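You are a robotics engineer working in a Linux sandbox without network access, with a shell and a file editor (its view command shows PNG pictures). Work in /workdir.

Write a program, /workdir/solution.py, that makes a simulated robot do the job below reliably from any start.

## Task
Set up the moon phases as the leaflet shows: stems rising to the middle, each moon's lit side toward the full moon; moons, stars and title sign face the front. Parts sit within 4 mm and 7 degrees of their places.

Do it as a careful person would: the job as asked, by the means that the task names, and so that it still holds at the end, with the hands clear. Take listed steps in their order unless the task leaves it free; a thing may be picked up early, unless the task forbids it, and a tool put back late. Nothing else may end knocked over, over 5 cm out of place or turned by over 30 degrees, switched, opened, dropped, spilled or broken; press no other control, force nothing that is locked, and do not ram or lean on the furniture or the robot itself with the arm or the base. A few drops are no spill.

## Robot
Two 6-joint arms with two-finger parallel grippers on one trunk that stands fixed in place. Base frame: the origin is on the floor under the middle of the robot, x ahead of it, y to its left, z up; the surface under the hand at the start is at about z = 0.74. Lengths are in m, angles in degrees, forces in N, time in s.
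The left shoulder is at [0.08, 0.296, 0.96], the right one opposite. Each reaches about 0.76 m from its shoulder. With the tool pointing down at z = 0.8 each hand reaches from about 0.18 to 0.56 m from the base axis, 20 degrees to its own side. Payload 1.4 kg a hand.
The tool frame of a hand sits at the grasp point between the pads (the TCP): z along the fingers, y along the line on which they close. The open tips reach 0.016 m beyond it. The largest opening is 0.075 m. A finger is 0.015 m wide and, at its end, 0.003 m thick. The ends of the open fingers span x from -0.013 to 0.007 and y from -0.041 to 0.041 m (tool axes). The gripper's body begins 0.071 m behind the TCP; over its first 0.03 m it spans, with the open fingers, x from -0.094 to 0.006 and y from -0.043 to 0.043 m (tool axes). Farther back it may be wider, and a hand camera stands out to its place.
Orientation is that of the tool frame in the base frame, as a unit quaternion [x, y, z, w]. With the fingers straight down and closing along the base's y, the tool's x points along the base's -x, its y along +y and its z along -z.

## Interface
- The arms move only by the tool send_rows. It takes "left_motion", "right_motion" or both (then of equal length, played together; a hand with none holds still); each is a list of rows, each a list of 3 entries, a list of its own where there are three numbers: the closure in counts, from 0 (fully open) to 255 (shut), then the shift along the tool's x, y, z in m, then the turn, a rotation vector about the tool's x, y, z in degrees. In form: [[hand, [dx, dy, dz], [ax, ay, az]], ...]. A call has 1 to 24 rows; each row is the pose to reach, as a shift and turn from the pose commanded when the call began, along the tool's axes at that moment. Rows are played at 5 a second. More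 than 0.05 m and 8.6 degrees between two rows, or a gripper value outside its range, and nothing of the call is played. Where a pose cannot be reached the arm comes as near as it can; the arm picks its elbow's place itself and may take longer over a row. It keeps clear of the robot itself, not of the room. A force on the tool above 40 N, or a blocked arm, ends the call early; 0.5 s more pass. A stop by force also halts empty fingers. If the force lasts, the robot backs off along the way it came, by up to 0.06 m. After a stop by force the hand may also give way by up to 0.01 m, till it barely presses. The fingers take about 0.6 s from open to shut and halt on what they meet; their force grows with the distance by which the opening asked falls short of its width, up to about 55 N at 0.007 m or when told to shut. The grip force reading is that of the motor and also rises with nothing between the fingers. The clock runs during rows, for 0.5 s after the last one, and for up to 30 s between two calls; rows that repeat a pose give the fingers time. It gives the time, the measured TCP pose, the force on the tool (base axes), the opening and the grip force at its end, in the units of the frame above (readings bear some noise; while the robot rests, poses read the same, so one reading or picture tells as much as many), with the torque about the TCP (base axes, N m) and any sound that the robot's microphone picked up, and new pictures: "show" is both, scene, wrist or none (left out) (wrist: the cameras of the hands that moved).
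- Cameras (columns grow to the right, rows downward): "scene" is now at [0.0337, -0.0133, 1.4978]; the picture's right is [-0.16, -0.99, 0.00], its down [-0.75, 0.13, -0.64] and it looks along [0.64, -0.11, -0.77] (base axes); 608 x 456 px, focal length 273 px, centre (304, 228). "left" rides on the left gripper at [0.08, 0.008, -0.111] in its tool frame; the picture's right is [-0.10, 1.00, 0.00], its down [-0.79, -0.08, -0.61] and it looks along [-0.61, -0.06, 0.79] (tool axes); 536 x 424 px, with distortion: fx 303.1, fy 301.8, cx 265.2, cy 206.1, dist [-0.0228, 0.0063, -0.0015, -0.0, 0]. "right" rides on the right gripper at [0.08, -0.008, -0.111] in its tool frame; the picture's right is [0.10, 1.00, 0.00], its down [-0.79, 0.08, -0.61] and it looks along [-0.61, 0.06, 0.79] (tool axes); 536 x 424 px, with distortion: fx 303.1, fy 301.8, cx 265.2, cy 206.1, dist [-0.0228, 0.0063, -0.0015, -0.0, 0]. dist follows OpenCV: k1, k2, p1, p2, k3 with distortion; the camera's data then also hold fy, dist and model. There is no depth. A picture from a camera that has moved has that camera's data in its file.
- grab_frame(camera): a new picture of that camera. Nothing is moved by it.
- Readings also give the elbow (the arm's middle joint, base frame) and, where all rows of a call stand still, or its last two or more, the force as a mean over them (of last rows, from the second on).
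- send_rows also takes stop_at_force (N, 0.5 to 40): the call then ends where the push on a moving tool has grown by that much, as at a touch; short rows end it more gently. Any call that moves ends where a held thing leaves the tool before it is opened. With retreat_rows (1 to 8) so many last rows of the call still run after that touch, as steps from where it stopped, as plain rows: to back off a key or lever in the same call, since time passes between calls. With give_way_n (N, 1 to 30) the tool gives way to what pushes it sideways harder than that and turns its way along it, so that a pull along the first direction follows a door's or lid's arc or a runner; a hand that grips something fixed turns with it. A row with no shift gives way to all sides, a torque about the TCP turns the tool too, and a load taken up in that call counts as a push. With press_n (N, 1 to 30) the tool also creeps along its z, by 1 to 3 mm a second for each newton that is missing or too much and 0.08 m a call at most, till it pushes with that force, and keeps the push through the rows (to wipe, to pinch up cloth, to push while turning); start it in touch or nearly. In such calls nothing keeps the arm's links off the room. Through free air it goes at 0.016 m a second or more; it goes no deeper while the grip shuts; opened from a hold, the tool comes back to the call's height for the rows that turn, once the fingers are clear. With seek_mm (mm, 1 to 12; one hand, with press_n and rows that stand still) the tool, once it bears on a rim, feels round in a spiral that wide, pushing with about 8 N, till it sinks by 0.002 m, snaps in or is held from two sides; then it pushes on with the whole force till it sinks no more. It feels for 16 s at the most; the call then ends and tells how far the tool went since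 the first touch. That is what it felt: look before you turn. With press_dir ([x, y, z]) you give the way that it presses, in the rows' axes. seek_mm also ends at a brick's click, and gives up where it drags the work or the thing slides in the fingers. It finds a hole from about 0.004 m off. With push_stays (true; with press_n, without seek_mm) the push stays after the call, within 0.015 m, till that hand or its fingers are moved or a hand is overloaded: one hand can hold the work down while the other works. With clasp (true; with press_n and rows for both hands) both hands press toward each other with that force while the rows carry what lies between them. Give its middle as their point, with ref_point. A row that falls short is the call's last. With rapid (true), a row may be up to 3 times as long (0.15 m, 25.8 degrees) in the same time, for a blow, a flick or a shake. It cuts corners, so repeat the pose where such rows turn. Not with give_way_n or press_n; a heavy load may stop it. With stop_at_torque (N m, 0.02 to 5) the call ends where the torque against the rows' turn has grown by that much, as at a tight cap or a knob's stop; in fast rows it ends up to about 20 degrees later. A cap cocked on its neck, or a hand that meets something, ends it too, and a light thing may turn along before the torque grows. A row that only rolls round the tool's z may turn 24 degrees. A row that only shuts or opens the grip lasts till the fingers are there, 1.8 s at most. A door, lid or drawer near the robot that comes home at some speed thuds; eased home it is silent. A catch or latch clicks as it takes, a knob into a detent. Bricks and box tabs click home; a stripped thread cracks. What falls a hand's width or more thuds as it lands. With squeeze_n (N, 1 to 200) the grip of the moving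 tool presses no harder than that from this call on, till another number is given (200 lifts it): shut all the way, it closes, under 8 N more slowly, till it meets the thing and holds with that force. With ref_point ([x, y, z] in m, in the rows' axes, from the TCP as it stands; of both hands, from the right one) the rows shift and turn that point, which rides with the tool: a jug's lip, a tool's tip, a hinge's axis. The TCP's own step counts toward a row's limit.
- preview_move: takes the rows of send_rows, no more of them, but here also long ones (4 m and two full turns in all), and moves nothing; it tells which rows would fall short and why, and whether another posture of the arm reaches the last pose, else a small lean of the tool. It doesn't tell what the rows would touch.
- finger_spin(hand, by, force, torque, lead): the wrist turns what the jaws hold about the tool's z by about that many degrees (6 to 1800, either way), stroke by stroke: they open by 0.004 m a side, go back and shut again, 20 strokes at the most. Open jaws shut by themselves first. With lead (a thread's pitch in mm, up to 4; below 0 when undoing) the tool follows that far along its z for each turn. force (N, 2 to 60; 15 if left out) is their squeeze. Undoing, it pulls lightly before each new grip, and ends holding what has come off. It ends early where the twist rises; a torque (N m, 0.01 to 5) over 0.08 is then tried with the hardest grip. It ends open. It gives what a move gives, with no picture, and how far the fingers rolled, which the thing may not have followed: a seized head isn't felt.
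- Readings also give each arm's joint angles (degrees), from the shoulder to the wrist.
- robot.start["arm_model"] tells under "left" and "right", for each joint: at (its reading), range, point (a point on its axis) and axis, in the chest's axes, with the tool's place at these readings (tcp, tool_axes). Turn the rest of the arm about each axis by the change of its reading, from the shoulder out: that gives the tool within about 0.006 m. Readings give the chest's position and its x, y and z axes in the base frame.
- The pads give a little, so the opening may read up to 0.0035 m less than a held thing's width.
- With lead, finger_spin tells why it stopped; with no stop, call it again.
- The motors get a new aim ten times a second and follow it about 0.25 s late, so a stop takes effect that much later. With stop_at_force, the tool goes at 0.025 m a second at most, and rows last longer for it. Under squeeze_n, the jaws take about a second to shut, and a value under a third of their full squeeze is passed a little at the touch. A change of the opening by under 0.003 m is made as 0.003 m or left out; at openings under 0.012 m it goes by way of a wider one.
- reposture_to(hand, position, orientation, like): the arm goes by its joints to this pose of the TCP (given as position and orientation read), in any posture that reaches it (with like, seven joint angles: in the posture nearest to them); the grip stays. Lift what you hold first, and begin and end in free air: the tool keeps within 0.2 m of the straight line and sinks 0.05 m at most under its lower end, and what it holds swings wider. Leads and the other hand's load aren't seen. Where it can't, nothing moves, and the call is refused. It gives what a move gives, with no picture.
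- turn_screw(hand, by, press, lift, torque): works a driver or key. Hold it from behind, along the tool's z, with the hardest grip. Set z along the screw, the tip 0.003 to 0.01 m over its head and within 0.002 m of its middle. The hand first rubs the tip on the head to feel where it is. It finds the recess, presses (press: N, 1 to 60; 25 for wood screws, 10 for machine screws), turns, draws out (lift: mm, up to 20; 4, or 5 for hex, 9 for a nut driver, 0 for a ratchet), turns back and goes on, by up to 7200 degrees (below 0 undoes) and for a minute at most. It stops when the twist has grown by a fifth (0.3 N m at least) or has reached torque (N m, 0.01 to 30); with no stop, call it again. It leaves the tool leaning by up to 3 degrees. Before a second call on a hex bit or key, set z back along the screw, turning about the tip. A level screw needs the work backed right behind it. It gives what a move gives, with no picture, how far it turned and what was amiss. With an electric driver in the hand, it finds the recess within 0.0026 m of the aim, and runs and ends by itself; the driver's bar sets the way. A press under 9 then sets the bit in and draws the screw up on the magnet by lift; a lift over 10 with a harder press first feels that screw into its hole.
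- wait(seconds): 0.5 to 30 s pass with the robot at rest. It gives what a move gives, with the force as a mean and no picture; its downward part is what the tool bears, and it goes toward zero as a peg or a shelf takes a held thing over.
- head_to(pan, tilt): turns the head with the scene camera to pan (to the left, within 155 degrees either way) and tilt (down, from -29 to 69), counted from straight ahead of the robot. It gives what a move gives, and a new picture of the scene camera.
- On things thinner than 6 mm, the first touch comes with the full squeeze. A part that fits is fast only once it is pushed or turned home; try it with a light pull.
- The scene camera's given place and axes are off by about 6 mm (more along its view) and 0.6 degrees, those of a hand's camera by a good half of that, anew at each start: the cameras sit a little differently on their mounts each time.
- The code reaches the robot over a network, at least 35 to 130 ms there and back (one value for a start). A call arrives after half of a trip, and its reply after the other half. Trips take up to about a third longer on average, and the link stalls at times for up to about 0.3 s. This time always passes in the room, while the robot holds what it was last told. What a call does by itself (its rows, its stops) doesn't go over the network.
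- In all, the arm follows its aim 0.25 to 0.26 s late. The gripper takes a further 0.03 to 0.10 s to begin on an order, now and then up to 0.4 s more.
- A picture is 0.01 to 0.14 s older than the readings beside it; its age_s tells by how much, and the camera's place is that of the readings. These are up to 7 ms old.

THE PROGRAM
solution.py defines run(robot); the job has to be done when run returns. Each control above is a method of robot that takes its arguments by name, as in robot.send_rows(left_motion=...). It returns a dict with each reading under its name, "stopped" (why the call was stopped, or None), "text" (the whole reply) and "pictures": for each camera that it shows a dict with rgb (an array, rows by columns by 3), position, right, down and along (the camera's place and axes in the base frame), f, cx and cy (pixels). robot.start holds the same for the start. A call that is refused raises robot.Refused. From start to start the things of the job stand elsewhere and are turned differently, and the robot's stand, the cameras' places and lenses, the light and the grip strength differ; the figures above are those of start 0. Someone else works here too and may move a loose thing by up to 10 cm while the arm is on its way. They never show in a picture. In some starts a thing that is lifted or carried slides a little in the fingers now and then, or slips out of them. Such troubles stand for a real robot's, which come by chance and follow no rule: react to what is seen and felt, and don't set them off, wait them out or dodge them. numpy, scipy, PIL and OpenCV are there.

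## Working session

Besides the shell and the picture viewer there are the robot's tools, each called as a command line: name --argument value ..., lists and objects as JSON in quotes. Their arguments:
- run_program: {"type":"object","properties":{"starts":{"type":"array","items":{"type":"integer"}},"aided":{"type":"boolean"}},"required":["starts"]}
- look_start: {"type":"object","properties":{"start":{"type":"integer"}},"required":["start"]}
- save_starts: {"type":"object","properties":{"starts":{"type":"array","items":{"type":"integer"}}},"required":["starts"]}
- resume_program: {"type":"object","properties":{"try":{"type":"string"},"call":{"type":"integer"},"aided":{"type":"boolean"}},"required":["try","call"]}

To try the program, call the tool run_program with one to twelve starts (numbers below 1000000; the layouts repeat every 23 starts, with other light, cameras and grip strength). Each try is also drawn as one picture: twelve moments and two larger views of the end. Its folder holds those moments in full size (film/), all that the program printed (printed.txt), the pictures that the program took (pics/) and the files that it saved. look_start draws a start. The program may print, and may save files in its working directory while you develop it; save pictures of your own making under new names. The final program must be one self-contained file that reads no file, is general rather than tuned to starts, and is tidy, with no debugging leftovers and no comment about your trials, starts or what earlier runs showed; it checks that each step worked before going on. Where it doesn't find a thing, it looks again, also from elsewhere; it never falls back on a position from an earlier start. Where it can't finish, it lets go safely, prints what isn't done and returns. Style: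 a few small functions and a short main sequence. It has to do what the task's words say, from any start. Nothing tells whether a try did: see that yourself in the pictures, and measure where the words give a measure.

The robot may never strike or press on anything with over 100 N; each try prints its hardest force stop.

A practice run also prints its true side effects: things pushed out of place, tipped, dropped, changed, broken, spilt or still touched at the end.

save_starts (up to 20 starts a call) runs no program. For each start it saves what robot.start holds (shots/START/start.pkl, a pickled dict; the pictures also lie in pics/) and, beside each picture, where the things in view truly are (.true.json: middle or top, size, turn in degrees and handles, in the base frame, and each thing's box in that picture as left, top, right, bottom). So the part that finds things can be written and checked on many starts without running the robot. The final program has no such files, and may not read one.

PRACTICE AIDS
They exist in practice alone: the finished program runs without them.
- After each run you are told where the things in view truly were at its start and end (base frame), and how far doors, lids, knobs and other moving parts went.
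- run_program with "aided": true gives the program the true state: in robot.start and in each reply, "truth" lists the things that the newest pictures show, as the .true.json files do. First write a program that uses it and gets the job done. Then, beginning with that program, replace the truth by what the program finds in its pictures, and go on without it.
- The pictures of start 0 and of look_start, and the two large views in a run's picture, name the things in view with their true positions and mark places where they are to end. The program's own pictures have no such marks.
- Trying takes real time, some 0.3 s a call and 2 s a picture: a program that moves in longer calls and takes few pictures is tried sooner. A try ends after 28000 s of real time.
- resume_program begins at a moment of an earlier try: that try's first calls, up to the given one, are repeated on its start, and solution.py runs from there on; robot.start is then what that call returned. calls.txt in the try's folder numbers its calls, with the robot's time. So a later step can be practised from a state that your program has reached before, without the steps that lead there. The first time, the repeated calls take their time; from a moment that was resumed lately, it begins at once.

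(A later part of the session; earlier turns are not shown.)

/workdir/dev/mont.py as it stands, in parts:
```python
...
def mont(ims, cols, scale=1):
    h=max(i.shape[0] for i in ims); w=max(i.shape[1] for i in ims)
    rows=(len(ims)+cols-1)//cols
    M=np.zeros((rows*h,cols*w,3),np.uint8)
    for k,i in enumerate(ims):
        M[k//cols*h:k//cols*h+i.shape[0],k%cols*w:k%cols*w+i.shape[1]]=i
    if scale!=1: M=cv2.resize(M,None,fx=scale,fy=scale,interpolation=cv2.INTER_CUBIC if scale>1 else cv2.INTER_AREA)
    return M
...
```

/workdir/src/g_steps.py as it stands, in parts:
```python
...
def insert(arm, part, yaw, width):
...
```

```bash
cd /workdir; cat src/c_things.py src/d_survey.py src/d_tmoons.py
```

```text
# ---------------------------------------------------------------- the things of the kit

class Thing:
    """Something that stands on the table, rests on another thing or rides in a hand."""

    def __init__(self, name):
        self.name, self.on, self.local = name, None, None

    @property
    def pose(self):
        return self.local if self.on is None else self.on.pose @ self.local


class Board(Thing):
    """The stand, a rack or the slotted block; marks are the edges of its holes and slots."""

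    def __init__(self, name, size, marks=()):
        super().__init__(name)
        self.size, self.marks = size, list(marks)
        self.points = lattice(*[span(-s / 2, s / 2, 0.008) for s in size[:2]], size[2:])

    def edges(self, eye):
        return np.vstack([box(eye, self.size)] + self.marks)


def cylinder(radius, low, high):
    return np.vstack([hole(0, 0, z, radius)[:, :3] for z in (low, high)])


def grips(width, heights, yaws, tilts, offsets=(0,)):
    """Ways to hold a part 10 mm behind the fingertips: the tool's pose in the part's frame, and the width."""
    return [(shift(x, 0, z) @ hand(yaw, tilt) @ shift(z=-0.006), width)
            for x, z, yaw, tilt in itertools.product(offsets, heights, yaws, tilts)]


class Stem(Thing):
    period, depth = 0, 0.018

    def __init__(self, length):
        super().__init__(f"{length * 1000:.0f} mm stem")
        self.length = length
        self.points = lattice((-0.003, 0.003), (-0.003, 0.003), span(0, length, 0.005))
        self.solids = [cylinder(0.004, 0, length)]
        self.cores = [faces_of(cylinder(0.0032, 0.001, length - 0.001))]
        heights = [z for z in (length - 0.012, length - 0.028, length - 0.044) if z > 0.035]
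        self.grips = grips(0.008, heights, [0], range(15, 61, 5))

    def edges(self, eye, low=0.0):
        return rod(eye, 0.004, low, self.length, foot=low == 0, top=True)


class Star(Thing):
    period, depth, middle = 180, 0.018, 0.040

    def __init__(self):
        super().__init__("star")
        angles, radii = np.radians(90 + 36 * np.arange(10)), np.tile([0.0158, 0.007], 5)
        self.outline = np.c_[radii * np.cos(angles), np.zeros(10), self.middle + radii * np.sin(angles)]
        self.solids = [np.vstack([self.outline + [0, y, 0] for y in (-0.003, 0.003)]),
                       cylinder(0.004, 0, 0.03)]
        self.cores = [faces_of(np.vstack([self.outline[np.array([1, 3, 5, 7, 9, tip])] * 0.9 + [0, y, self.middle / 10]
                                          for y in (-0.0025, 0.0025)])) for tip in range(0, 10, 2)]
        self.cores.append(faces_of(cylinder(0.0032, 0.001, 0.03)))
        self.points = np.vstack([self.solids[0], lattice((-0.003, 0.003), (-0.003, 0.003), span(0, 0.03, 0.005))])
        self.grips = grips(0.006, [self.middle + 0.002], (0, 180), range(0, 56, 5))

    def edges(self, eye, low=0.0):
        near = np.array([0, 0.003 * np.sign(eye[1]), 0])
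        edges = [rod(eye, 0.004, low, 0.025, foot=low == 0)]
        for i, (a, b) in enumerate(zip(self.outline, np.roll(self.outline, -1, 0))):
            if i not in (4, 5):
                edges.append(line(a + near, b + near, 0.002))
                if np.cross([0, 1, 0], b - a) @ (eye - a) > 0:
                    edges += [line(a - near, b - near, 0.002), line(a - near, a + near, 0.002)]
        return np.vstack(edges)


class Moon(Thing):
    """terminator is where the lit part begins, in radii along x: -1 for the full moon."""
    depth, middle, radius = 0.011, 0.037, 0.022

    def __init__(self, name, terminator):
        super().__init__(name)
        self.terminator, self.period = terminator, 180 if terminator == -1 else 360
        rim = self.rim(np.arange(0, 360, 15), 0)[:, :3]
        self.solids = [np.vstack([rim + [0, y, 0] for y in (-0.0045, 0.0045)]),
                       cylinder(0.007, 0, 0.016)]
        self.cores = [faces_of(np.vstack([self.rim(np.arange(0, 360, 20), y, 0.0212)[:, :3] for y in (-0.0026, 0.0026)])),
                      faces_of(cylinder(0.0062, 0.0005, 0.016))]
        inner = lattice(span(-0.012, 0.012, 0.008), (-0.0045, 0.0045), self.middle + span(-0.012, 0.012, 0.008))
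        self.points = np.vstack(self.solids + [inner])
        self.grips = (grips(0.009, [self.middle + 0.012], (0, 180), range(0, 56, 5))
                      + grips(0.044, [self.middle], (90, -90), range(15, 56, 5)))

    def rim(self, degrees, y, radius=radius):
        return arc(np.array([0, y, self.middle]), radius, degrees, v=(0, 0, 1))

    def edges(self, eye, low=0.0):
        near, angles = np.sign(eye[1]), np.arange(-68, 249, 8)
        outward = np.c_[np.cos(np.radians(angles)), np.zeros(len(angles)), np.sin(np.radians(angles))]
        facing = outward @ (eye - [0, 0, self.middle]) > self.radius
        lit = (outward[:, 0] > 0) | (self.terminator == -1)
        edges = [rod(eye, 0.007, 0, 0.012, foot=True, step=0.002), self.rim(angles[facing], -0.003 * near),
                 self.rim(angles[facing == lit], 0.003 * near), self.rim(angles[lit & ~facing], 0.0045 * near, 0.0215)]
        return np.vstack(edges)


class Sign(Thing):
    period, depth, size = 360, 0.008, (0.1, 0.004, 0.028)

    def __init__(self):
        super().__init__("title sign")
        self.points = lattice(span(-0.05, 0.05, 0.005), (-0.002, 0.002), (0, 0.014, 0.028))
        self.solids = [lattice((-0.05, 0.05), (-0.002, 0.002), (0, 0.028))]
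        self.cores = [faces_of(lattice((-0.049, 0.049), (-0.0015, 0.0015), (0.001, 0.027)))]
        self.grips = grips(0.004, [0.028], (0, 180), range(0, 31, 5), (-0.02, 0, 0.02))

    def edges(self, eye, low=0.0):
        edges = box(eye, self.size, 0.003)
        return edges[edges[:, 2] >= low]


HOLE_Y, SLOT_Y, STAND_TOP = 0.010, -0.021, 0.026
STEMS = [(0.116, 0, (0, 1)), (0.094, 0.05, (1, 0)), (0.094, -0.05, (1, 1)), (0.072, 0.1, (-1, 0)),
         (0.072, -0.1, (-1, 1)), (0.05, 0.15, (0, -1)), (0.05, -0.15, (-1, -1))]
STARS = [(-0.195, (0, 0)), (0.195, (1, -1))]
MOONS = [("full moon", -1), ("gibbous moon", -0.5), ("half moon", 0), ("crescent moon", 0.5)]


class Kit:
    """All things and where they are believed to be. A part's place is its goal in the stand's frame."""

    def __init__(self):
        slot = [line((-0.051, SLOT_Y + y, STAND_TOP), (0.051, SLOT_Y + y, STAND_TOP)) for y in (-0.0025, 0.0025)]
        holes = [hole(x, HOLE_Y, STAND_TOP - 0.0015, 0.0043) for x in [s[1] for s in STEMS] + [s[0] for s in STARS]]
        self.stand = Board("stand", (0.43, 0.064, STAND_TOP), slot + holes)
        self.stem_rack = Board("stem rack", (0.15, 0.185, 0.018), [
            hole(x, y - 0.0025, 0.0172, 0.0046) for x, y in lattice((-0.055, 0, 0.055), (-0.065, 0, 0.065))])
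        self.moon_rack = Board("moon rack", (0.15, 0.22, 0.014))
        self.block = Board("slotted block", (0.12, 0.032, 0.014))
        self.leaflet = Thing("leaflet")
        self.boards = [self.stand, self.stem_rack, self.moon_rack, self.block]
        self.stems, self.stars, self.moons, self.sign = [], [], [], Sign()
        for length, x, cell in STEMS:
            self.stems.append(self.racked(Stem(length), x, cell))
            moon = Moon(*MOONS[round(abs(x) / 0.05)])
            moon.stem = self.stems[-1]
            moon.place = moon.stem.place @ upright(0, 0, length - Moon.depth, 180 * (x > 0))
            self.moons.append(moon)
        self.stars = [self.racked(Star(), x, cell) for x, cell in STARS]
        self.sign.on, self.sign.local = self.block, shift(z=0.006)
        self.sign.place = shift(0, SLOT_Y, STAND_TOP - Sign.depth)
        self.parts = self.stems + self.moons + self.stars + [self.sign]

    def racked(self, part, x, cell):
        part.on, part.local = self.stem_rack, shift(0.055 * cell[0], 0.065 * cell[1] - 0.0025, 0.004)
        part.place = shift(x, HOLE_Y, STAND_TOP - part.depth)
        return part

    def model(self, board):
        """Edge model of a board with the parts that are on it."""
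        parts = [p for p in self.parts if p.on is board]
        cores = [(p.local, faces) for p in parts for faces in p.cores]

        def edges(eye):
            found = [moved(p.local, p.edges(put(inv(p.local), eye), board.size[2] - p.local[2, 3] + 0.002)) for p in parts]
            return unhidden(np.vstack([board.edges(eye)] + found), eye, cores)
        return edges

    def cloud(self, *skip):
        """Points on all that a hand must keep clear of, the robot's own front plate included."""
        things = [t for t in self.boards + self.parts + [self.leaflet] if t not in skip and t.local is not None]
        plate = lattice((0.11, 0.135, 0.16), span(-0.42, 0.42, 0.015), (0.8, 0.85, 0.9))
        return np.vstack([put(t.pose, t.points) for t in things] + [plate])


# ---------------------------------------------------------------- map of the table

CELL = 0.0025
MAP_X, MAP_Y = np.arange(0.15, 0.9, CELL), np.arange(-0.7, 0.7, CELL)


def table_map(shot, height):
    """The picture as seen from straight above: its tones, less those of the bare table."""
    spots = lattice(MAP_X, MAP_Y, [TABLE + height]).reshape(len(MAP_X), len(MAP_Y), 3)
    pixels = shot.pixels(np.eye(4), spots)
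    tone = tones(sample(shot.rgb, pixels))
    middle = (abs(spots[..., 0] - 0.42) < 0.22) & (abs(spots[..., 1]) < 0.4)
    return (tone - np.median(tone[middle], 0)) * sample(shot.free, pixels)[..., None]


def rectangle(likeness, size, border=0.0125):
    """The place and yaw at which a rectangle stands out best from its border, and by how much."""
    inner = np.round(np.array(size[:2]) / CELL / 2).astype(int) * 2 + 1
    outer, best = inner + 2 * round(border / CELL), (-1, None)
    middle = np.array(likeness.shape[::-1]) / 2
    for yaw in range(-180, 0, 3):
        warp = cv2.getRotationMatrix2D(tuple(middle), -yaw, 1) + [[0, 0, 300 - middle[0]], [0, 0, 300 - middle[1]]]
        turned = cv2.warpAffine(likeness.astype(np.float32), warp, (600, 600))
        inside, whole = (cv2.boxFilter(turned, -1, tuple(box_size[::-1]), normalize=False) for box_size in (inner, outer))
        score = inside / inner.prod() - (whole - inside) / (outer.prod() - inner.prod())
        _, top, _, at = cv2.minMaxLoc(score.astype(np.float32))
        if top > best[0]:
            column, row = cv2.invertAffineTransform(warp) @ [*at, 1]
            best = top, upright(MAP_X[0] + row * CELL, MAP_Y[0] + column * CELL, TABLE, yaw)
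    return best


def footprint(T, size, margin=0.0):
    local = put(inv(T), lattice(MAP_X, MAP_Y, [TABLE]))[:, :2]
    return (abs(local) < np.array(size[:2]) / 2 + margin).all(1).reshape(len(MAP_X), len(MAP_Y))


def find_leaflet(kit, tone):
    """The leaflet is the large white patch; its lower edge stands on the table and it leans back from there."""
    paper = ((tone[..., 0] > 0.05) & (tone[..., 1] > 0.17) & (tone[..., 2] > 0.2)).astype(np.uint8)
    paper[:, abs(MAP_Y) > 0.45] = 0
    count, labels, stats, _ = cv2.connectedComponentsWithStats(paper)
    if count < 2 or stats[1:, cv2.CC_STAT_AREA].max() < 1500:
        return np.zeros(paper.shape, bool)
    rows, columns = np.nonzero(labels == 1 + stats[1:, cv2.CC_STAT_AREA].argmax())
    hull = cv2.convexHull(np.c_[columns, rows].astype(np.int32))
    corners = cv2.approxPolyDP(hull, 4, True)[:, 0]
    corners = np.c_[MAP_X[corners[:, 1]], MAP_Y[corners[:, 0]]]
    sides = [(a, b) for a, b in zip(corners, np.roll(corners, -1, 0)) if abs(a - b)[1] > max(0.2, abs(a - b)[0])]
    a, b = sorted(min(sides, key=lambda s: s[0][0] + s[1][0]), key=lambda p: -p[1])
    kit.leaflet.local = upright(*(a + b) / 2, TABLE, np.degrees(np.arctan2(*(b - a)[::-1])))
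    kit.leaflet.points = put(turn("x", -20), lattice(span(-0.215, 0.215, 0.012), [0], span(0, 0.29, 0.012)))
    return cv2.dilate(cv2.fillConvexPoly(np.zeros_like(paper), hull, 1), np.ones((5, 5))) > 0


def level(T):
    return upright(T[0, 3], T[1, 3], TABLE, yaw_of(T))


def settle_board(kit, shot, board, T):
    """Fits a board both ways round; a board seen before keeps its way."""
    ways = [T, T @ turn("z", 180)]
    if board.local is not None:
        ways = [min(ways, key=lambda M: abs(wrap(yaw_of(M) - yaw_of(board.local))))]
    elif board in (kit.block, kit.moon_rack):
        ways = [T]
    fits = [fit([shot], kit.model(board), M, [0.01, 0.01, 0.002, 0.3, 0.3, 3], (3, 2, 2)) for M in ways]
    T, quality = max(fits, key=lambda f: f[1])
    board.local = level(T)


def map_table(kit, shot):
    """Finds the leaflet and the boards in a picture of the head camera; gives those that it misses."""
    missing, taken = [], find_leaflet(kit, table_map(shot, 0))
    tone = table_map(shot, 0.016)
    light, grey, blue = tone.transpose(2, 0, 1)
    slate = np.clip((grey - 0.12) / 0.12, 0, 1) * (light < 0.2)
    brass = np.clip(-blue / 0.15, 0, 1) * (grey > 0)
    wood = np.maximum(np.clip((grey - 0.6 * np.maximum(blue, 0)) / 0.08, 0, 1) * (blue < 0.17), brass)
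    wood *= ~cv2.dilate(cv2.morphologyEx((slate > 0.9).astype(np.uint8), cv2.MORPH_OPEN, np.ones((15, 15))),
                        np.ones((5, 5))).astype(bool)
    filled = cv2.morphologyEx(wood, cv2.MORPH_CLOSE, np.ones((13, 13))) / 2 + wood / 2
    left = np.clip(0.5 + MAP_Y / 0.2, 0.3, 1)
    for board, likeness in ((kit.stand, slate), (kit.moon_rack, filled * left), (kit.stem_rack, wood), (kit.block, wood)):
        score, T = rectangle(likeness * ~taken, board.size)
        board.score = score
        if score < 0.3:
            missing.append(board)
            continue
        settle_board(kit, shot, board, T)
        taken |= footprint(board.local, board.size, 0.008)
    return missing


def colour_maps(shot, rack):
    """How much each pixel looks like a moon, like its dark part and like brass, judged against the rack's wood."""
    tone = tones(shot.rgb)
    pixels = shot.pixels(rack.pose, rack.points)[:, None]
    wood = np.median(sample(tone, pixels)[sample(shot.free, pixels) > 0], 0)
    blue = tone[..., 2] - wood[2]
    return np.dstack([np.clip((blue - 0.05) / 0.08, 0, 1) - 0.5, np.clip((blue - 0.28) / 0.2, 0, 1),
                      np.clip(-(blue + 0.15) / 0.2, 0, 1)]).astype(np.float32)


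DISC = np.array([p for p in lattice(span(-0.02, 0.02, 0.005), [0], span(-0.02, 0.02, 0.005)) if norm(p) < 0.0205])


def standing_moons(views, maps, spots, count):
    """The poses, among the spots and all yaws, at which standing moons explain the pictures best."""
    yaws, scores = np.arange(-180, 0, 12), []
    for yaw in yaws:
        R, total = turn("z", yaw), 0
        for shot, image in zip(views, maps):
            sight = shot.camera[:3, 3] - spots - [0, 0, Moon.middle]
            facing = abs(sight @ R[:3, 1]) / norm(sight, axis=1)
            disc = shot.pixels(np.eye(4), spots[:, None] + put(R, DISC + [0, 0, Moon.middle]))
            socket = shot.pixels(np.eye(4), spots[:, None] + np.array([[0, 0, 0.002], [0, 0, 0.008]]))
            total += (sample(image[..., 0] * shot.free, disc).mean(1) * (facing + 0.25)
                      + 0.2 * sample(image[..., 2] * shot.free, socket).mean(1))
        scores.append(total / len(views))
    scores, found = np.array(scores), []
    for _ in range(count):
        k, i = np.unravel_index(scores.argmax(), scores.shape)
        found.append((upright(*spots[i], yaws[k]), scores[k, i]))
        scores[:, norm(spots - spots[i], axis=1) < 0.028] = -1
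    return found


def phase_misfit(moon, T, others, views, maps):
    """The share of a moon's face whose colour would be wrong if this moon stood at T."""
    wrong = seen = 1e-6
    for shot, image in zip(views, maps):
        eye = shot.eye(T)
        face = np.c_[DISC * 0.9 + [0, 0.0035 * np.sign(eye[1]), Moon.middle], DISC * 0.9]
        face = unhidden(face, eye, [(inv(T) @ M, moon.cores[0]) for M in others])
        pixels = shot.pixels(T, face[:, :3])[:, None]
        dark = face[:, 3] < moon.terminator * np.sqrt(Moon.radius ** 2 - face[:, 5] ** 2)
        weight = sample(shot.free, pixels)[:, 0] * (eye[1] / norm(eye)) ** 2
        wrong += weight @ abs(sample(image[..., 1], pixels)[:, 0] - dark)
        seen += weight.sum()
    return wrong / seen


def name_moons(kit, moons, views):
    """Finds the moons that stand on their rack and tells each one's phase and lit side."""
    rack = kit.moon_rack
    maps = [colour_maps(shot, rack) for shot in views]
    spots = put(rack.pose, lattice(span(-0.075, 0.075, 0.003), span(-0.11, 0.11, 0.003), rack.size[2:]))
    found = standing_moons(views, maps, spots, len(moons))
    poses = [T for T, _ in found]
    misfit = np.array([[[phase_misfit(moon, T @ turn("z", flip), [M for M in poses if M is not T], views, maps)
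                         for flip in (0, 180)] for T in poses] for moon in moons])
    twist = np.array([[[abs(wrap(yaw_of(T) + flip - yaw_of(kit.stand.pose @ moon.place))) / 180
                        for flip in (0, 180)] for T in poses] for moon in moons])
    cost = misfit + 0.01 * twist
    for i, j in zip(*linear_sum_assignment(cost.min(2))):
        moon, T = moons[i], poses[j] @ turn("z", 180 * cost[i, j].argmin())
        seen, quality = fit(views, moon.edges, T, [0.003, 0.003, 0.001, 0.3, 0.3, 8], (5, 3, 2, 2))
        moon.on, moon.local = rack, inv(rack.pose) @ upright(*seen[:2, 3], T[2, 3], yaw_of(seen))
        print(moon.name, np.round(np.r_[moon.local[:2, 3] * 1000, yaw_of(moon.local)]), "score %.2f misfit %.2f q %.2f" % (found[j][1], misfit[i, j].min(), quality))
```

```bash
cd /workdir; cat src/e_arm.py src/f_plan.py src/g_steps.py
```

```text
# ---------------------------------------------------------------- one arm

class Arm:
    """An arm whose readings are corrected by what its camera sees.

    error holds six joint offsets and a shift that lead from the read pose to the true one.
    lag is how far the joints trail their aim.
    """

    def __init__(self, robot, kit, name):
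        self.robot, self.kit, self.name, self.side = robot, kit, name, 1 if name == "left" else -1
        self.note(robot.start)
        self.aim, self.gap, self.lag, self.error = self.read, OPEN, np.zeros(6), np.zeros(9)
        self.doubt = np.diag(np.r_[1, 1.5, 1.5, 2, 2, 2.5, 0.012, 0.012, 0.004] ** 2)
        self.mount = inv(self.read) @ Shot(robot.start["pictures"][name]).camera

    def note(self, reply):
        self.read = pose(Rotation.from_quat(reply[self.name + "_orientation"]), reply[self.name + "_position"])
        self.opening = reply[self.name + "_finger_gap"]

    def corrected(self, error):
        return shift(*error[6:]) @ tool_pose(self.side, joints(self.side, self.read) + error[:6])

    @property
    def pose(self):
        return self.corrected(self.error)

    @property
    def held(self):
        return next((part for part in self.kit.parts if part.on is self), None)

    def learn(self, true_pose):
        """Kalman step that makes the corrected pose agree with the one that the camera gave."""
        self.doubt += np.diag(np.r_[[0.2] * 6, [0.002] * 3] ** 2)
        for _ in range(2):
            now = self.pose
            J = np.stack([between(now, self.corrected(self.error + step)) for step in np.eye(9) * 1e-4], 1) / 1e-4
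            gain = self.doubt @ J.T @ inv(J @ self.doubt @ J.T + np.eye(6) * 1e-10)
            self.error = self.error + gain @ between(now, true_pose)
        self.doubt -= gain @ J @ self.doubt

    def joints_for(self, T):
        return joints(self.side, shift(*-self.error[6:]) @ T) - self.error[:6] - self.lag

    def play(self, aims, gap=None, **options):
        """Sends a list of aims as rows. A stop or a pose out of reach is a setback."""
        self.gap = self.gap if gap is None else min(gap, OPEN)
        counts = int(round(255 * (1 - self.gap / OPEN)))
        for first in range(0, len(aims), 20):
            steps = [between(self.aim, T) for T in aims[first:first + 20]]
            rows = [[counts, step[:3].tolist(), np.degrees(step[3:]).tolist()] for step in steps]
            reply = self.robot.send_rows(**{self.name + "_motion": rows}, **options)
            self.note(reply)
            self.aim = aims[first + len(rows) - 1]
            if reply["stopped"] or "out of reach" in reply["text"]:
                self.aim, self.lag = self.read, np.zeros(6)
                raise Setback(f"the {self.name} arm was stopped: {reply['stopped'] or 'out of reach'}")

    def ramp(self, q, step=0.035, twist=7):
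        """Aims on the joints' straight way to each of the joint vectors q in turn."""
        aims, last = [], joints(self.side, self.aim)
        for goal in q:
            probes = [tool_pose(self.side, last + (goal - last) * k / 8) for k in range(9)]
            moves = np.array([between(a, b) for a, b in zip(probes, probes[1:])])
            count = 1 + int(8 * max(norm(moves[:, :3], axis=1).max() / step,
                                    np.degrees(norm(moves[:, 3:], axis=1).max()) / twist))
            aims += [tool_pose(self.side, last + (goal - last) * (k + 1) / count) for k in range(count)]
            last = goal
        return aims

    def glide(self, *path, step=0.012, gap=None):
        """Short moves through the given poses."""
        aims = self.ramp([self.joints_for(T) for T in path], step, 5)
        self.play(aims + aims[-1:], gap)

    def rest_here(self):
        """Takes the present lag as given, so that the next move starts from where the hand truly is."""
        self.lag = joints(self.side, self.read) - joints(self.side, self.aim)

    def settle(self, goal, tip, tolerance=0.0005):
        """Comes down onto a pose with every joint moving the same way each time, till the tip is there."""
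        for _ in range(5):
            q = self.joints_for(goal)
            rise = self.joints_for(shift(z=0.008) @ goal) - q
            back = rise + np.r_[0.6, 0.5 * np.sign(rise[1:4]), 0.9, 0.9]
            self.play(self.ramp([q + back * share for share in (1, 1, 0.6, 0.3, 0, 0)]))
            self.rest_here()
            miss = put(self.pose, tip) - put(goal, tip)
            if norm(miss[:2]) < tolerance and abs(miss[2]) < 0.002:
                return

    def fingers(self, gap):
        self.play([self.aim] * 3, gap)

    def travel(self, goal, gap=None):
        """Goes a longer way, with the shoulder raised as far as it takes to keep clear of everything."""
        self.lag, held = np.zeros(6), self.held
        cloud, load = self.kit.cloud(held), held and put(held.local, held.points[::3])
        start, end = joints(self.side, self.pose), joints(self.side, goal)
        width = max(self.opening, gap or 0)

        def raised(q, degrees):
            return np.clip(q + np.array([0, -1, 0, 0.7, 0, 0]) * degrees, JOINT_LOW + 4, JOINT_HIGH - 4)

        def room(way):
            legs = [a + (b - a) * k for a, b in zip(way, way[1:]) for k in span(0, 1, 3 / (abs(b - a).max() + 3))]
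            poses = [tool_pose(self.side, q) for q in legs]
            needed = [min(0.03, 0.004 + 0.25 * min(norm(T[:3, 3] - E[:3, 3]) for E in (self.pose, goal))) for T in poses]
            return min(clearance(T, width, cloud, load) - need for T, need in zip(poses, needed))
        best = -1, None
        for up, down in sorted(itertools.product((0, 8, 16, 28, 42), repeat=2), key=sum):
            way = [start, raised(start, up), raised(end, down), end]
            best = max(best, (room(way), way), key=lambda b: b[0])
            if best[0] >= 0:
                break
        aims = self.ramp([self.joints_for(tool_pose(self.side, q)) for q in best[1][1:]])
        self.play(aims + aims[-1:], gap)

    def park(self):
        if abs(joints(self.side, self.aim)[0] - 75 * self.side) > 8:
            self.travel(tool_pose(self.side, [75 * self.side, -10, 100, 80, 0, 0]))

    def look(self):
        """A new picture, placed by the corrected pose."""
        reply = self.robot.grab_frame(camera=self.name)
        shot = Shot(reply["pictures"][self.name])
        shot.camera = self.pose @ self.mount
        return shot

    def view_of(self, part, frame, low=0.0):
        """Edge model, about a frame that rides with the part, of what fingers and neighbours leave in view of it."""
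        to_part, to_frame = inv(frame) @ part.pose, inv(frame)
        sides = [self.pose @ np.diag([1, sign, 1, 1]) @ shift(y=self.opening / 2) for sign in (1, -1)]
        solids = [(to_frame @ T, faces) for T in sides for faces in FINGER_FACES] + [(to_frame @ self.pose, BODY_FACES[0])]
        solids += [(to_frame @ p.pose, faces) for p in self.kit.parts if p.on for faces in p.cores]
        return lambda eye: unhidden(moved(to_part, part.edges(put(inv(to_part), eye), low)), eye, solids)

    def find_fingers(self):
        """Corrects the camera's mount by the outline of the open fingers; tells whether it found them."""
        ends = [(ends + [0, self.opening / 2, 0]) * [1, sign, 1] for ends in FINGER_OUTLINE for sign in (1, -1)]
        outline = np.vstack([line(*pair, min(0.003, norm(pair[1] - pair[0]) / 4)) for pair in ends])
        seen, quality = search(self.look(), lambda eye: outline, self.pose, [0.005] * 3 + [0.35] * 3, 20,
                               zooms=span(0.91, 1.09, 0.03))
        if quality > 0.75:
            self.mount = inv(seen) @ self.pose @ self.mount
        return quality > 0.75

    def past_hand(self, shot):
        held = self.held
        load = [put(held.local, solid) for solid in held.solids] if held else []
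        return shot.without(self.pose, finger_corners(self.opening) + BODY[:1] + load)

    def locate(self, shot, board, wide=False):
        """Fits a board in a picture and corrects the arm's pose, and the picture's, by it."""
        model = self.kit.model(board)
        view = self.past_hand(shot)
        spread = [0.01, 0.01, 0.01, 2, 2, 3]
        middle = shift(*put(inv(board.pose), self.pose[:3, 3]))

        def about_hand(eye):
            return moved(inv(middle), model(put(middle, eye)))
        guess = board.pose @ middle
        seen, quality = fit([view], about_hand, guess, spread)
        if wide or quality < 0.7:
            seen, quality = search(view, about_hand, guess, spread, 70 if wide else 30, (-4, -2, 0, 2, 4), (0.95, 1, 1.05))
        self.quality = quality
        if quality < 0.45:
            raise Setback(f"the {board.name} is not where it was")
        self.learn(guess @ inv(seen) @ self.pose)
        shot.camera = self.pose @ self.mount


# ---------------------------------------------------------------- choosing grips

SPARE = 0.016


def comfort(arm, poses, gap, cloud, load=None):
    """1 or more where the poses are easy to reach and have room, 0 or less where they cannot be had."""
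    score = min(ease(arm.side, np.array(poses)).min() / 10, 1.3)
    for T in poses:
        if score > 0:
            score = min(score, (clearance(T, gap, cloud, load) - 0.001) / 0.006)
    return score


def blindness(arm, T, spot, cloud):
    """A penalty for a spot that the hand's camera would not see well."""
    camera = T @ arm.mount
    ray = put(inv(camera), spot)
    P = put(inv(camera), cloud)
    share = P @ ray / (ray @ ray)
    ahead = (share > 0) & (share < 1 - 0.02 / norm(ray))
    free = norm(P - share[:, None] * ray, axis=1)[ahead].min(initial=1)
    return max(0, np.degrees(np.arctan2(-ray[1], ray[2])) - 27) / 6 + max(0, 0.012 - free) / 0.012


def near(cloud, T, radius=0.3):
    return cloud[norm(cloud - T[:3, 3], axis=1) < radius]


def way_in(T):
    return [T @ shift(z=-back) for back in (0, 0.02, 0.045)]


def pick_options(arm, part, grip, width, cloud):
    """The best comfort with which a part can be lifted in this grip, and the part's turn for it."""
    options = []
    for yaw in range(0, 360, 10) if part.period == 0 else [0]:
        T = part.pose @ turn("z", yaw) @ grip
        score = comfort(arm, way_in(T) + [shift(z=0.03) @ T], width + SPARE, cloud)
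        options.append((score - 0.002 * abs(joints(arm.side, T)[4:]).sum(), yaw))
    return max(options)


def place_options(arm, part, grip, width, cloud):
    """The best merit with which a part can be set in, and by how much it is then turned from its place."""
    options, place = [(-9, 0)], arm.kit.stand.pose @ part.place
    for yaw in range(-180, 180, 10):
        T = place @ turn("z", yaw) @ grip
        over = shift(z=part.depth + 0.02) @ T
        score = comfort(arm, way_in(T) + [over], width + SPARE / 2, cloud)
        if score > 0:
            left = abs(wrap(yaw, part.period)) if part.period else 0
            score -= blindness(arm, shift(z=part.depth + 0.004) @ T, put(place, [0, 0, part.depth - 0.004]), cloud)
            score -= 0.25 * (left > 0) + left / 400 + 0.002 * abs(joints(arm.side, T)[4:]).sum()
            options.append((score, yaw))
    return max(options)


def plan_transfer(arms, part):
    """The arm, grip and turns that take a part to its place most comfortably."""
    kit, best = arms[0].kit, (-1, None)
    cloud = kit.cloud(part)
    here, there = near(cloud, part.pose), near(kit.cloud(part, getattr(part, "stem", None)), kit.stand.pose @ part.place)
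    for arm, (grip, width) in itertools.product(arms, part.grips):
        picking, pick_yaw = pick_options(arm, part, grip, width, here)
        if picking > 0:
            placing, place_yaw = place_options(arm, part, grip, width, there)
            merit = min(picking, placing) + 0.3 * (picking + placing) - lean_of(grip @ turn("y", 180)) / 150 - grip[2, 3] * 2
            if merit > best[0]:
                best = merit, (arm, grip, width, pick_yaw, place_yaw)
    if best[1] is None:
        raise Setback(f"no grip takes the {part.name} to its place")
    arms[0].merit = best[0]
    return best[1]


# ---------------------------------------------------------------- taking and setting parts

def measure_standing(arm, part, shot):
    """Refines the pose of a part that stands on a board, after that of the board."""
    board = part.on
    arm.locate(shot, board)
    low = max(0.0, board.size[2] - part.local[2, 3] + 0.002)
    seen, quality = fit([shot], arm.view_of(part, part.pose, low), part.pose,
                        [0.0003, 0.0003, 0.0003, 2, 2, 5 if part.period else 0.01], (5, 3, 2, 2))
    if quality < 0.4:
        raise Setback(f"the {part.name} is not where it was")
    part.local = inv(board.pose) @ seen


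def measure_held(arm, shot, low=0.0):
    """Refines the pose of the held part, which can only have slid or turned between the pads."""
    part = arm.held
    pads = arm.pose @ shift(z=0.006)
    to_part = inv(pads) @ part.pose
    seen, quality = fit([shot], arm.view_of(part, pads, low), pads, [0.0003, 0.001, 0.0003, 1.5, 0.5, 1.5], (5, 3, 2, 2))
    if quality < 0.4:
        raise Setback(f"the {part.name} is not as it was in the hand")
    part.local = inv(arm.pose) @ seen @ to_part


def standoff(arm, T, gap):
    """The nearest pose behind T that has room for the errors of a long move."""
    cloud = arm.kit.cloud()
    poses = [T @ shift(z=-back) for back in span(0.04, 0.1, 0.01)]
    poses = [P for P in poses if ease(arm.side, P) > 0] or poses[:1]
    return max(poses, key=lambda P: min(clearance(P, gap, cloud), 0.018))


def grasp(arm, part, grip, width):
    """Brings the fingers round a standing part by sight, shuts them and checks that it is between them."""
    board, gap = part.on, width + SPARE
    arm.travel(standoff(arm, part.pose @ grip, gap), gap)
    measure_standing(arm, part, arm.look())
    arm.glide(part.pose @ grip @ shift(z=-0.04), part.pose @ grip @ shift(z=-0.022))
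    for _ in range(4):
        arm.rest_here()
        measure_standing(arm, part, arm.look())
        miss = between(arm.pose, part.pose @ grip)
        if abs(miss[1]) < 0.001 and norm(miss[:3]) < 0.003:
            break
        arm.settle(part.pose @ grip, [0, 0, 0], 0.001) if norm(miss[:3]) < 0.01 else arm.glide(part.pose @ grip)
    arm.fingers(0)
    if not width - 0.004 < arm.opening < width + 0.004:
        arm.fingers(gap)
        raise Setback(f"the fingers missed the {part.name}")
    arm.rest_here()
    measure_standing(arm, part, arm.look())
    part.on, part.local = arm, inv(arm.pose) @ part.pose


def release(arm, part, board, width):
    part.on, part.local = board, inv(board.pose) @ part.pose
    arm.fingers(width + SPARE / 2)
    arm.glide(arm.pose @ shift(z=-0.02), standoff(arm, arm.pose, arm.gap))


def align(arm, target, height):
    """Brings the held part's foot to a height over its target by sight."""
    part = arm.held
    for attempt in range(6):
        shot = arm.look()
        arm.locate(shot, arm.kit.stand)
        measure_held(arm, shot)
        miss = between(target() @ shift(z=height), part.pose)
        arm.log("align", miss)
        if norm(miss[:2]) < 0.0006 and abs(miss[2]) < 0.003 and norm(miss[3:5]) < np.radians(1.5):
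            return
        arm.settle(target() @ shift(z=height) @ inv(part.local), part.local[:3, 3])


def insert(arm, part, yaw, width):
    stand = arm.kit.stand

    def entrance():
        return stand.pose @ part.place @ upright(0, 0, part.depth, yaw)
    arm.travel(entrance() @ shift(z=0.022) @ inv(part.local))
    align(arm, entrance, 0.004)
    for down in (0.007, 0.007, 0.007, 0.007):
        arm.play(arm.ramp([joints(arm.side, shift(z=-down) @ arm.aim)] * 2, 0.003))
        arm.log("down", between(entrance(), part.pose))
    shot = arm.look()
    arm.locate(shot, stand)
    measure_held(arm, shot, part.depth + 0.002)
    arm.log("seated", between(entrance(), part.pose))
    release(arm, part, stand, width)
    part.local = part.place @ turn("z", yaw)
    measure_standing(arm, part, arm.look())
    arm.log("stands", between(part.place @ turn("z", yaw), part.local))


def transfer(arms, part):
    arm, grip, width, pick_yaw, place_yaw = plan_transfer(arms, part)
    print(part.name, arm.name, "tilt", round(lean_of(grip @ turn("y", 180))), grip[:3, 3], pick_yaw, place_yaw, arms[0].merit)
    part.local = part.local @ turn("z", pick_yaw)
    grasp(arm, part, grip, width)
    arm.glide(shift(z=0.035) @ arm.pose, step=0.006)
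    insert(arm, part, place_yaw, width)


def viewpoint(arm, spot, heading=0, distance=0.28):
    """A comfortable pose from which the hand's camera sees a spot; heading is counted from the arm's own."""
    cloud, options = arm.kit.cloud(arm.held), []
    heading += np.degrees(np.arctan2(spot[1] - 0.3 * arm.side, spot[0] - 0.06))
    for yaw, tilt in itertools.product((0, -15, 15, -30, 30), range(-10, 41, 10)):
        R = hand(heading + yaw, tilt)
        T = shift(*spot - put(R @ arm.mount, distance * np.array([0, -0.22, 0.975]))) @ R
        room = min(ease(arm.side, T) / 10, clearance(T, OPEN, cloud) / 0.035, 1)
        options.append((room - abs(yaw) / 200 - abs(tilt - 5) / 200, T))
    return max(options, key=lambda o: o[0])[1]


class Job:
    def __init__(self, robot):
        self.robot, self.kit, self.head_error = robot, Kit(), np.zeros(3)
        self.arms = [Arm(robot, self.kit, name) for name in ("left", "right")]

    def survey(self):
        """Maps the table with the head camera, the arms out of the way."""
        for arm in self.arms:
            arm.park()
        for pan, tilt in ((0, 60), (15, 55), (-15, 55)):
            shot = Shot(self.robot.head_to(pan=pan, tilt=tilt)["pictures"]["scene"])
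            shot.camera = shift(*self.head_error) @ shot.camera
            missing = map_table(self.kit, shot)
            if not missing:
                return shot
        raise Setback("cannot find the " + " and the ".join(board.name for board in missing))

    def calibrate(self):
        """Lets each hand find its fingers and its rack, and shifts the map to where the hands see it."""
        for arm, rack in zip(self.arms, (self.kit.moon_rack, self.kit.stem_rack)):
            arm.travel(viewpoint(arm, put(rack.pose, [0, 0, 0.02])), OPEN)
            print(arm.find_fingers())
            arm.locate(arm.look(), rack, wide=True)
        self.head_error = -np.mean([arm.error[6:] for arm in self.arms], 0) * [1, 1, 0]
        for thing in self.kit.boards + [self.kit.leaflet]:
            if thing.local is not None:
                thing.local = shift(*self.head_error) @ thing.local
        for arm in self.arms:
            arm.error[6:] += self.head_error

    def find_moons(self):
        arm, rack, views = self.arms[0], self.kit.moon_rack, []
        for heading in (-50, 0, 50):
            arm.travel(viewpoint(arm, put(rack.pose, [0, 0, 0.03]), heading), OPEN)
            shot = arm.look()
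            arm.locate(shot, rack)
            views.append(arm.past_hand(shot))
        name_moons(self.kit, self.kit.moons, views)
```

```bash
cd /workdir; cat dev/hooks.py dev/lib.py dev/ed.py dev/dv.py dev/truth.py dev/data.py dev/t8.py dev/top.py; ls runs; ls runs/011_start2 runs/011_start2/pics | head -40; rm dev/I.pkl dev/I2.pkl
```

```text
import os,time,copy
os.makedirs('dbg',exist_ok=True)
G=dict(n=0,im=None,shot=None,job=None)
def _log(self,tag,v):
    v=np.array(v); print(f'  [{G["n"]}]',self.name[0],tag,np.round(np.r_[v[:3]*1000,np.degrees(v[3:])],1))
Arm.log=_log
def _gs(self): return {k:v for k,v in self.__dict__.items() if k!='robot'}
Arm.__getstate__=_gs; Job.__getstate__=_gs
def flush():
    if G['im'] is not None: cv2.imwrite(f'dbg/{G["n"]:03d}.jpg',G['im'],[1,88]); G['im']=None
def dump(name):
    import types
    mod=types.ModuleType('moonlib'); sys.modules['moonlib']=mod
    for c in (Arm,Job,Kit,Board,Thing,Stem,Star,Moon,Sign,Shot): c.__module__='moonlib'; setattr(mod,c.__name__,c)
    if name: pickle.dump(G['job'],open(f'dbg/{name}.pkl','wb'))
_picture=Arm.look
def picture(self):
    flush(); s=_picture(self); G['n']+=1; G['job'].last=(self.name,G['calls'],{k:v for k,v in s.__dict__.items() if k not in('rgb','free')}); dump(f'{G["n"]:03d}')
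    G['im']=cv2.rotate(canvas(s,2)[:640],cv2.ROTATE_180); G['shot']=s; G['k']=0
    cv2.putText(G['im'],f'{G["n"]} call {G["calls"]}',(3,22),0,0.8,(0,255,255),2); return s
Arm.look=picture
_fit,_search=fit,search
def show(views,model,r):
    s=views[0]
    if G['im'] is not None and s.rgb is G['shot'].rgb:
        im=cv2.rotate(G['im'],cv2.ROTATE_180); E=model(s.eye(r[0])); ok=sample(s.free,s.pixels(r[0],E[:,:3])[:,None])[:,0]>0
        col=[(0,255,0),(0,0,255),(255,0,255),(255,255,0)][G['k']%4]; draw(im,s,r[0],E[ok],2,col); G['im']=cv2.rotate(im,cv2.ROTATE_180); G['k']+=1
        cv2.putText(G['im'],f'{r[1]:.2f}',(200+70*G['k'],22),0,0.7,col,2)
def fit(views,model,T,spread,*a,**k):
    r=_fit(views,model,T,spread,*a,**k)
    if not G.get('quiet'): show(views,model,r)
    return r
def search(shot,model,*a,**k):
    G['quiet']=1; r=_search(shot,model,*a,**k); G['quiet']=0; show([shot],model,r); return r
_locate=Arm.locate
def locate(self,shot,board,*a,**k):
    p=self.pose
    try: return _locate(self,shot,board,*a,**k)
    finally:
        d=between(p,self.pose); print(f'  [{G["n"]}]',self.name[0],board.name,'q %.2f'%self.quality,np.round(np.r_[(self.pose-p)[:3,3]*1000,np.degrees(d[3:])],1))
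Arm.locate=locate
class Spy:
    def __init__(s,r): s.r=r; s.start=r.start; s.Refused=r.Refused; G['calls']=0; G['truth']={}
    def __getattr__(s,n):
        def f(**k):
            o=getattr(s.r,n)(**k); G['calls']+=1; G['o']=o; return o
        return f
def restore(path,robot=None):
    dump(None); job=pickle.load(open(path,'rb'))
    job.robot=robot
    for a in job.arms: a.robot=robot
    G['job']=job; return job
import glob,sys,pickle
sys.path.insert(0,'/workdir/dev')
for f in sorted(glob.glob('/workdir/src/*.py')): exec(compile(open(f).read(),f,'exec'))
from mont import mont
np.set_printoptions(suppress=True,precision=2,linewidth=160)
def canvas(s,z=1,g=0.7):
    im=cv2.cvtColor((255*(s.rgb/255.)**g).astype(np.uint8),cv2.COLOR_RGB2BGR); im[s.free==0]=im[s.free==0]*0.7
    return cv2.resize(im,None,fx=z,fy=z,interpolation=cv2.INTER_CUBIC)
def draw(im,s,T,E,z=1,col=(0,255,0)):
    for u in s.pixels(T,E[:,:3]):
        if abs(u).max()<2000: cv2.circle(im,tuple(((u+0.5)*z*16-8).astype(int)),9,col,-1,cv2.LINE_AA,4)
    return im
def sub(f,a,b):
    f='/workdir/src/'+f; s=open(f).read(); assert a in s,(f,a); open(f,'w').write(s.replace(a,b))
def cut(f,a,b,new):
    f='/workdir/src/'+f; s=open(f).read(); i=s.index(a); j=s.index(b,i) if b else len(s); open(f,'w').write(s[:i]+new+s[j:])
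import cv2,sys,glob
sys.path.insert(0,'/workdir/dev')
from mont import mont
d=sorted(glob.glob(f'/workdir/runs/{int(sys.argv[1]):03d}_*' if '_' not in sys.argv[1] else f'/workdir/runs/*{sys.argv[1]}'))[0]; cols=int(sys.argv[2]); sc=float(sys.argv[3])
cv2.imwrite('/workdir/v/a.png',mont([cv2.imread(f'{d}/dbg/{int(n):03d}.jpg') for n in sys.argv[4:]],cols,sc))
import json,numpy as np
def things(s):
    T={}
    for c in ['scene','left','right']:
        for t in json.load(open(f'/workdir/shots/{s}/pics/000_{c}.true.json'))['things']: T[(t['name'],tuple(t['centre']))]=t
    return list(T.values())
import pickle, numpy as np, cv2
from scipy.spatial.transform import Rotation as Rot
def load(run): return pickle.load(open(f'/workdir/runs/{run}/log.pkl','rb'))
def pose(R,p):
    T=np.eye(4); T[:3,:3]=R; T[:3,3]=p; return T
def campose(pic): return pose(Rot.from_matrix(np.c_[pic['right'],pic['down'],pic['along']]).as_matrix(),pic['position'])
def toolpose(o,side): return pose(Rot.from_quat(o[side+'_orientation']).as_matrix(),o[side+'_position'])
def bright(rgb,g=0.55): return cv2.cvtColor((255*(rgb/255.)**g).astype(np.uint8),cv2.COLOR_RGB2BGR)
exec(open('/workdir/dev/lib.py').read())
from truth import things
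import time
ims=[]
for st in list(range(23))+[24,27,46,50,101,1004]:
    o=pickle.load(open(f'/workdir/shots/{st}/start.pkl','rb')); s=Shot(o['pictures']['scene']); k=Kit(); t0=time.time()
    m=map_table(k,s); tr=[t for t in things(st) if t['name']=='slate stand']
    e=[] if not tr or k.stand.local is None else np.r_[(k.stand.local[:2,3]-tr[0]['centre'][:2])*1000,wrap(yaw_of(k.stand.local)-tr[0]['yaw'])]
    print(st,np.round([b.score for b in k.boards],2),e,[round(yaw_of(b.local)) for b in k.boards if b.local is not None],round(time.time()-t0,1))
    im=canvas(s,g=1)
    for b in k.boards:
        if b.local is not None: draw(im,s,b.pose,k.model(b)(s.eye(b.pose)))
    if k.leaflet.local is not None: draw(im,s,k.leaflet.pose,k.leaflet.points[::3],col=(0,0,255))
    im=im[90:390,90:520].copy(); cv2.putText(im,str(st),(3,14),0,0.5,(0,255,255),1); ims.append(im)
cv2.imwrite('/workdir/v/a.png',mont(ims[:24],4,0.9))
import sys,pickle; sys.path.insert(0,'/workdir/dev')
from vis import *
from data import campose
from mont import mont
def top(s,z=0.755,res=0.003):
    X,Y=np.meshgrid(np.arange(0.80,0.12,-res),np.arange(0.6,-0.6,-res),indexing='ij')
    uv=s.px(put(inv(s.cam),np.stack([X,Y,0*X+z],-1)))
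    return s.at(s.rgb,uv)
if __name__=='__main__':
  ims=[]
  for st in map(int,sys.argv[1:]):
    o=pickle.load(open(f'/workdir/shots/{st}/start.pkl','rb')); p=o['pictures']['scene']
    im=cv2.cvtColor(top(Shot(p,campose(p))),cv2.COLOR_RGB2BGR)
    for x in (0.3,0.4,0.5,0.6): cv2.line(im,(0,int((0.8-x)/0.003)),(8,int((0.8-x)/0.003)),(0,255,0))
    cv2.putText(im,str(st),(3,14),0,0.5,(0,255,255),1); ims.append(im)
  cv2.imwrite('/workdir/v/a.png',mont(ims,4,1))
002_start1
004_start1
005_start1
006_start1
006_start10
006_start2
006_start4
008_start1
009_start1
010_start2
011_start2
runs/011_start2:
calls.txt
dbg
film
film.png
pics
printed.txt
solution.py

runs/011_start2/pics:
000_left.json
000_left.png
000_right.json
000_right.png
000_scene.json
000_scene.png
005_scene.json
005_scene.png
007_left.json
007_left.png
008_left.json
008_left.png
011_right.json
011_right.png
012_right.json
012_right.png
015_left.json
015_left.png
017_left.json
017_left.png
020_left.json
020_left.png
024_right.json
024_right.png
027_right.json
027_right.png
029_right.json
029_right.png
031_right.json
031_right.png
```

View /workdir/start0/pics/000_scene.png

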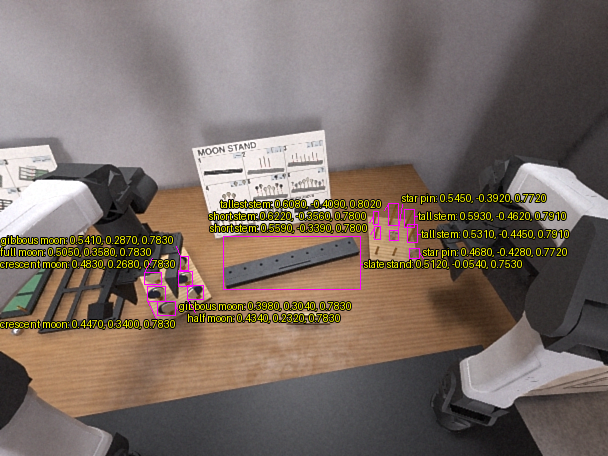

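```bash
cd /workdir; python -c "
import cv2,sys
sys.path.insert(0,'dev')
from mont import mont
ims=[cv2.rotate(cv2.imread(f'runs/011_start2/pics/{n:03d}_left.png'),cv2.ROTATE_180) for n in (8,15,17,20)]
cv2.imwrite('v/a.png',mont(ims,2,1.5))"; cat dev/mont.py; cat shots/2/pics/000_left.true.json | head -60
```

```text
import sys, cv2, numpy as np
def mont(ims, cols, scale=1):
    h=max(i.shape[0] for i in ims); w=max(i.shape[1] for i in ims)
    rows=(len(ims)+cols-1)//cols
    M=np.zeros((rows*h,cols*w,3),np.uint8)
    for k,i in enumerate(ims):
        M[k//cols*h:k//cols*h+i.shape[0],k%cols*w:k%cols*w+i.shape[1]]=i
    if scale!=1: M=cv2.resize(M,None,fx=scale,fy=scale,interpolation=cv2.INTER_CUBIC if scale>1 else cv2.INTER_AREA)
    return M
if __name__=='__main__':
    out=sys.argv[1]; cols=int(sys.argv[2]); sc=float(sys.argv[3])
    cv2.imwrite(out,mont([cv2.imread(f) for f in sys.argv[4:]],cols,sc))
{"time_s": 0.0, "things": [{"name": "slate stand", "centre": [0.472, -0.044, 0.753], "size": [0.43, 0.064, 0.026], "yaw": -90.0, "tilt": 0, "foot_top_z": [0.74, 0.766], "box": [5, 166, 296, 250]}, {"name": "shortest stem", "centre": [0.377, -0.386, 0.769], "size": [0.008, 0.008, 0.05], "yaw": 95.0, "tilt": 0, "foot_top_z": [0.744, 0.794]}, {"name": "crescent moon", "centre": [0.409, 0.252, 0.783], "size": [0.044, 0.014, 0.059], "yaw": -98.0, "tilt": 0, "foot_top_z": [0.754, 0.813], "box": [338, 135, 376, 164]}, {"name": "short stem", "centre": [0.436, -0.326, 0.78], "size": [0.008, 0.008, 0.072], "yaw": 95.0, "tilt": 0, "foot_top_z": [0.744, 0.816]}, {"name": "half moon", "centre": [0.535, 0.29, 0.783], "size": [0.044, 0.014, 0.059], "yaw": 82.0, "tilt": 0, "foot_top_z": [0.754, 0.813]}, {"name": "tall stem", "centre": [0.511, -0.429, 0.791], "size": [0.008, 0.008, 0.094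], "yaw": 95.0, "tilt": 0, "foot_top_z": [0.744, 0.838]}, {"name": "gibbous moon", "centre": [0.359, 0.329, 0.783], "size": [0.044, 0.014, 0.059], "yaw": -98.0, "tilt": 0, "foot_top_z": [0.754, 0.813], "box": [406, 84, 451, 111]}, {"name": "tallest stem", "centre": [0.506, -0.374, 0.802], "size": [0.008, 0.008, 0.116], "yaw": 95.0, "tilt": 0, "foot_top_z": [0.744, 0.86]}, {"name": "full moon", "centre": [0.478, 0.313, 0.783], "size": [0.044, 0.014, 0.059], "yaw": -98.0, "tilt": 0, "foot_top_z": [0.754, 0.813], "box": [385, 172, 420, 203]}, {"name": "tall stem", "centre": [0.446, -0.435, 0.791], "size": [0.008, 0.008, 0.094], "yaw": 95.0, "tilt": 0, "foot_top_z": [0.744, 0.838]}, {"name": "gibbous moon", "centre": [0.467, 0.234, 0.783], "size": [0.044, 0.014, 0.059], "yaw": 82.0, "tilt": 0, "foot_top_z": [0.754, 0.813], "box": [326, 175, 348, 205]}, {"name": "short stem", "centre": [0.501, -0.32, 0.78], "size": [0.008, 0.008, 0.072], "yaw": 95.0, "tilt": 0, "foot_top_z": [0.744, 0.816], "box": [-18, 248, 4, 274]}, {"name": "half moon", "centre": [0.348, 0.25, 0.783], "size": [0.044, 0.014, 0.059], "yaw": 82.0, "tilt": 0, "foot_top_z": [0.754, 0.813], "box": [335, 87, 377, 114]}, {"name": "shortest stem", "centre": [0.372, -0.332, 0.769], "size": [0.008, 0.008, 0.05], "yaw": 95.0, "tilt": 0, "foot_top_z": [0.744, 0.794]}, {"name": "crescent moon", "centre": [0.42, 0.331, 0.783], "size": [0.044, 0.014, 0.059], "yaw": -98.0, "tilt": 0, "foot_top_z": [0.754, 0.813], "box": [402, 131, 443, 161]}, {"name": "star pin", "centre": [0.382, -0.441, 0.772], "size": [0.03, 0.008, 0.056], "yaw": -85.0, "tilt": 0, "foot_top_z": [0.744, 0.8]}]}
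```

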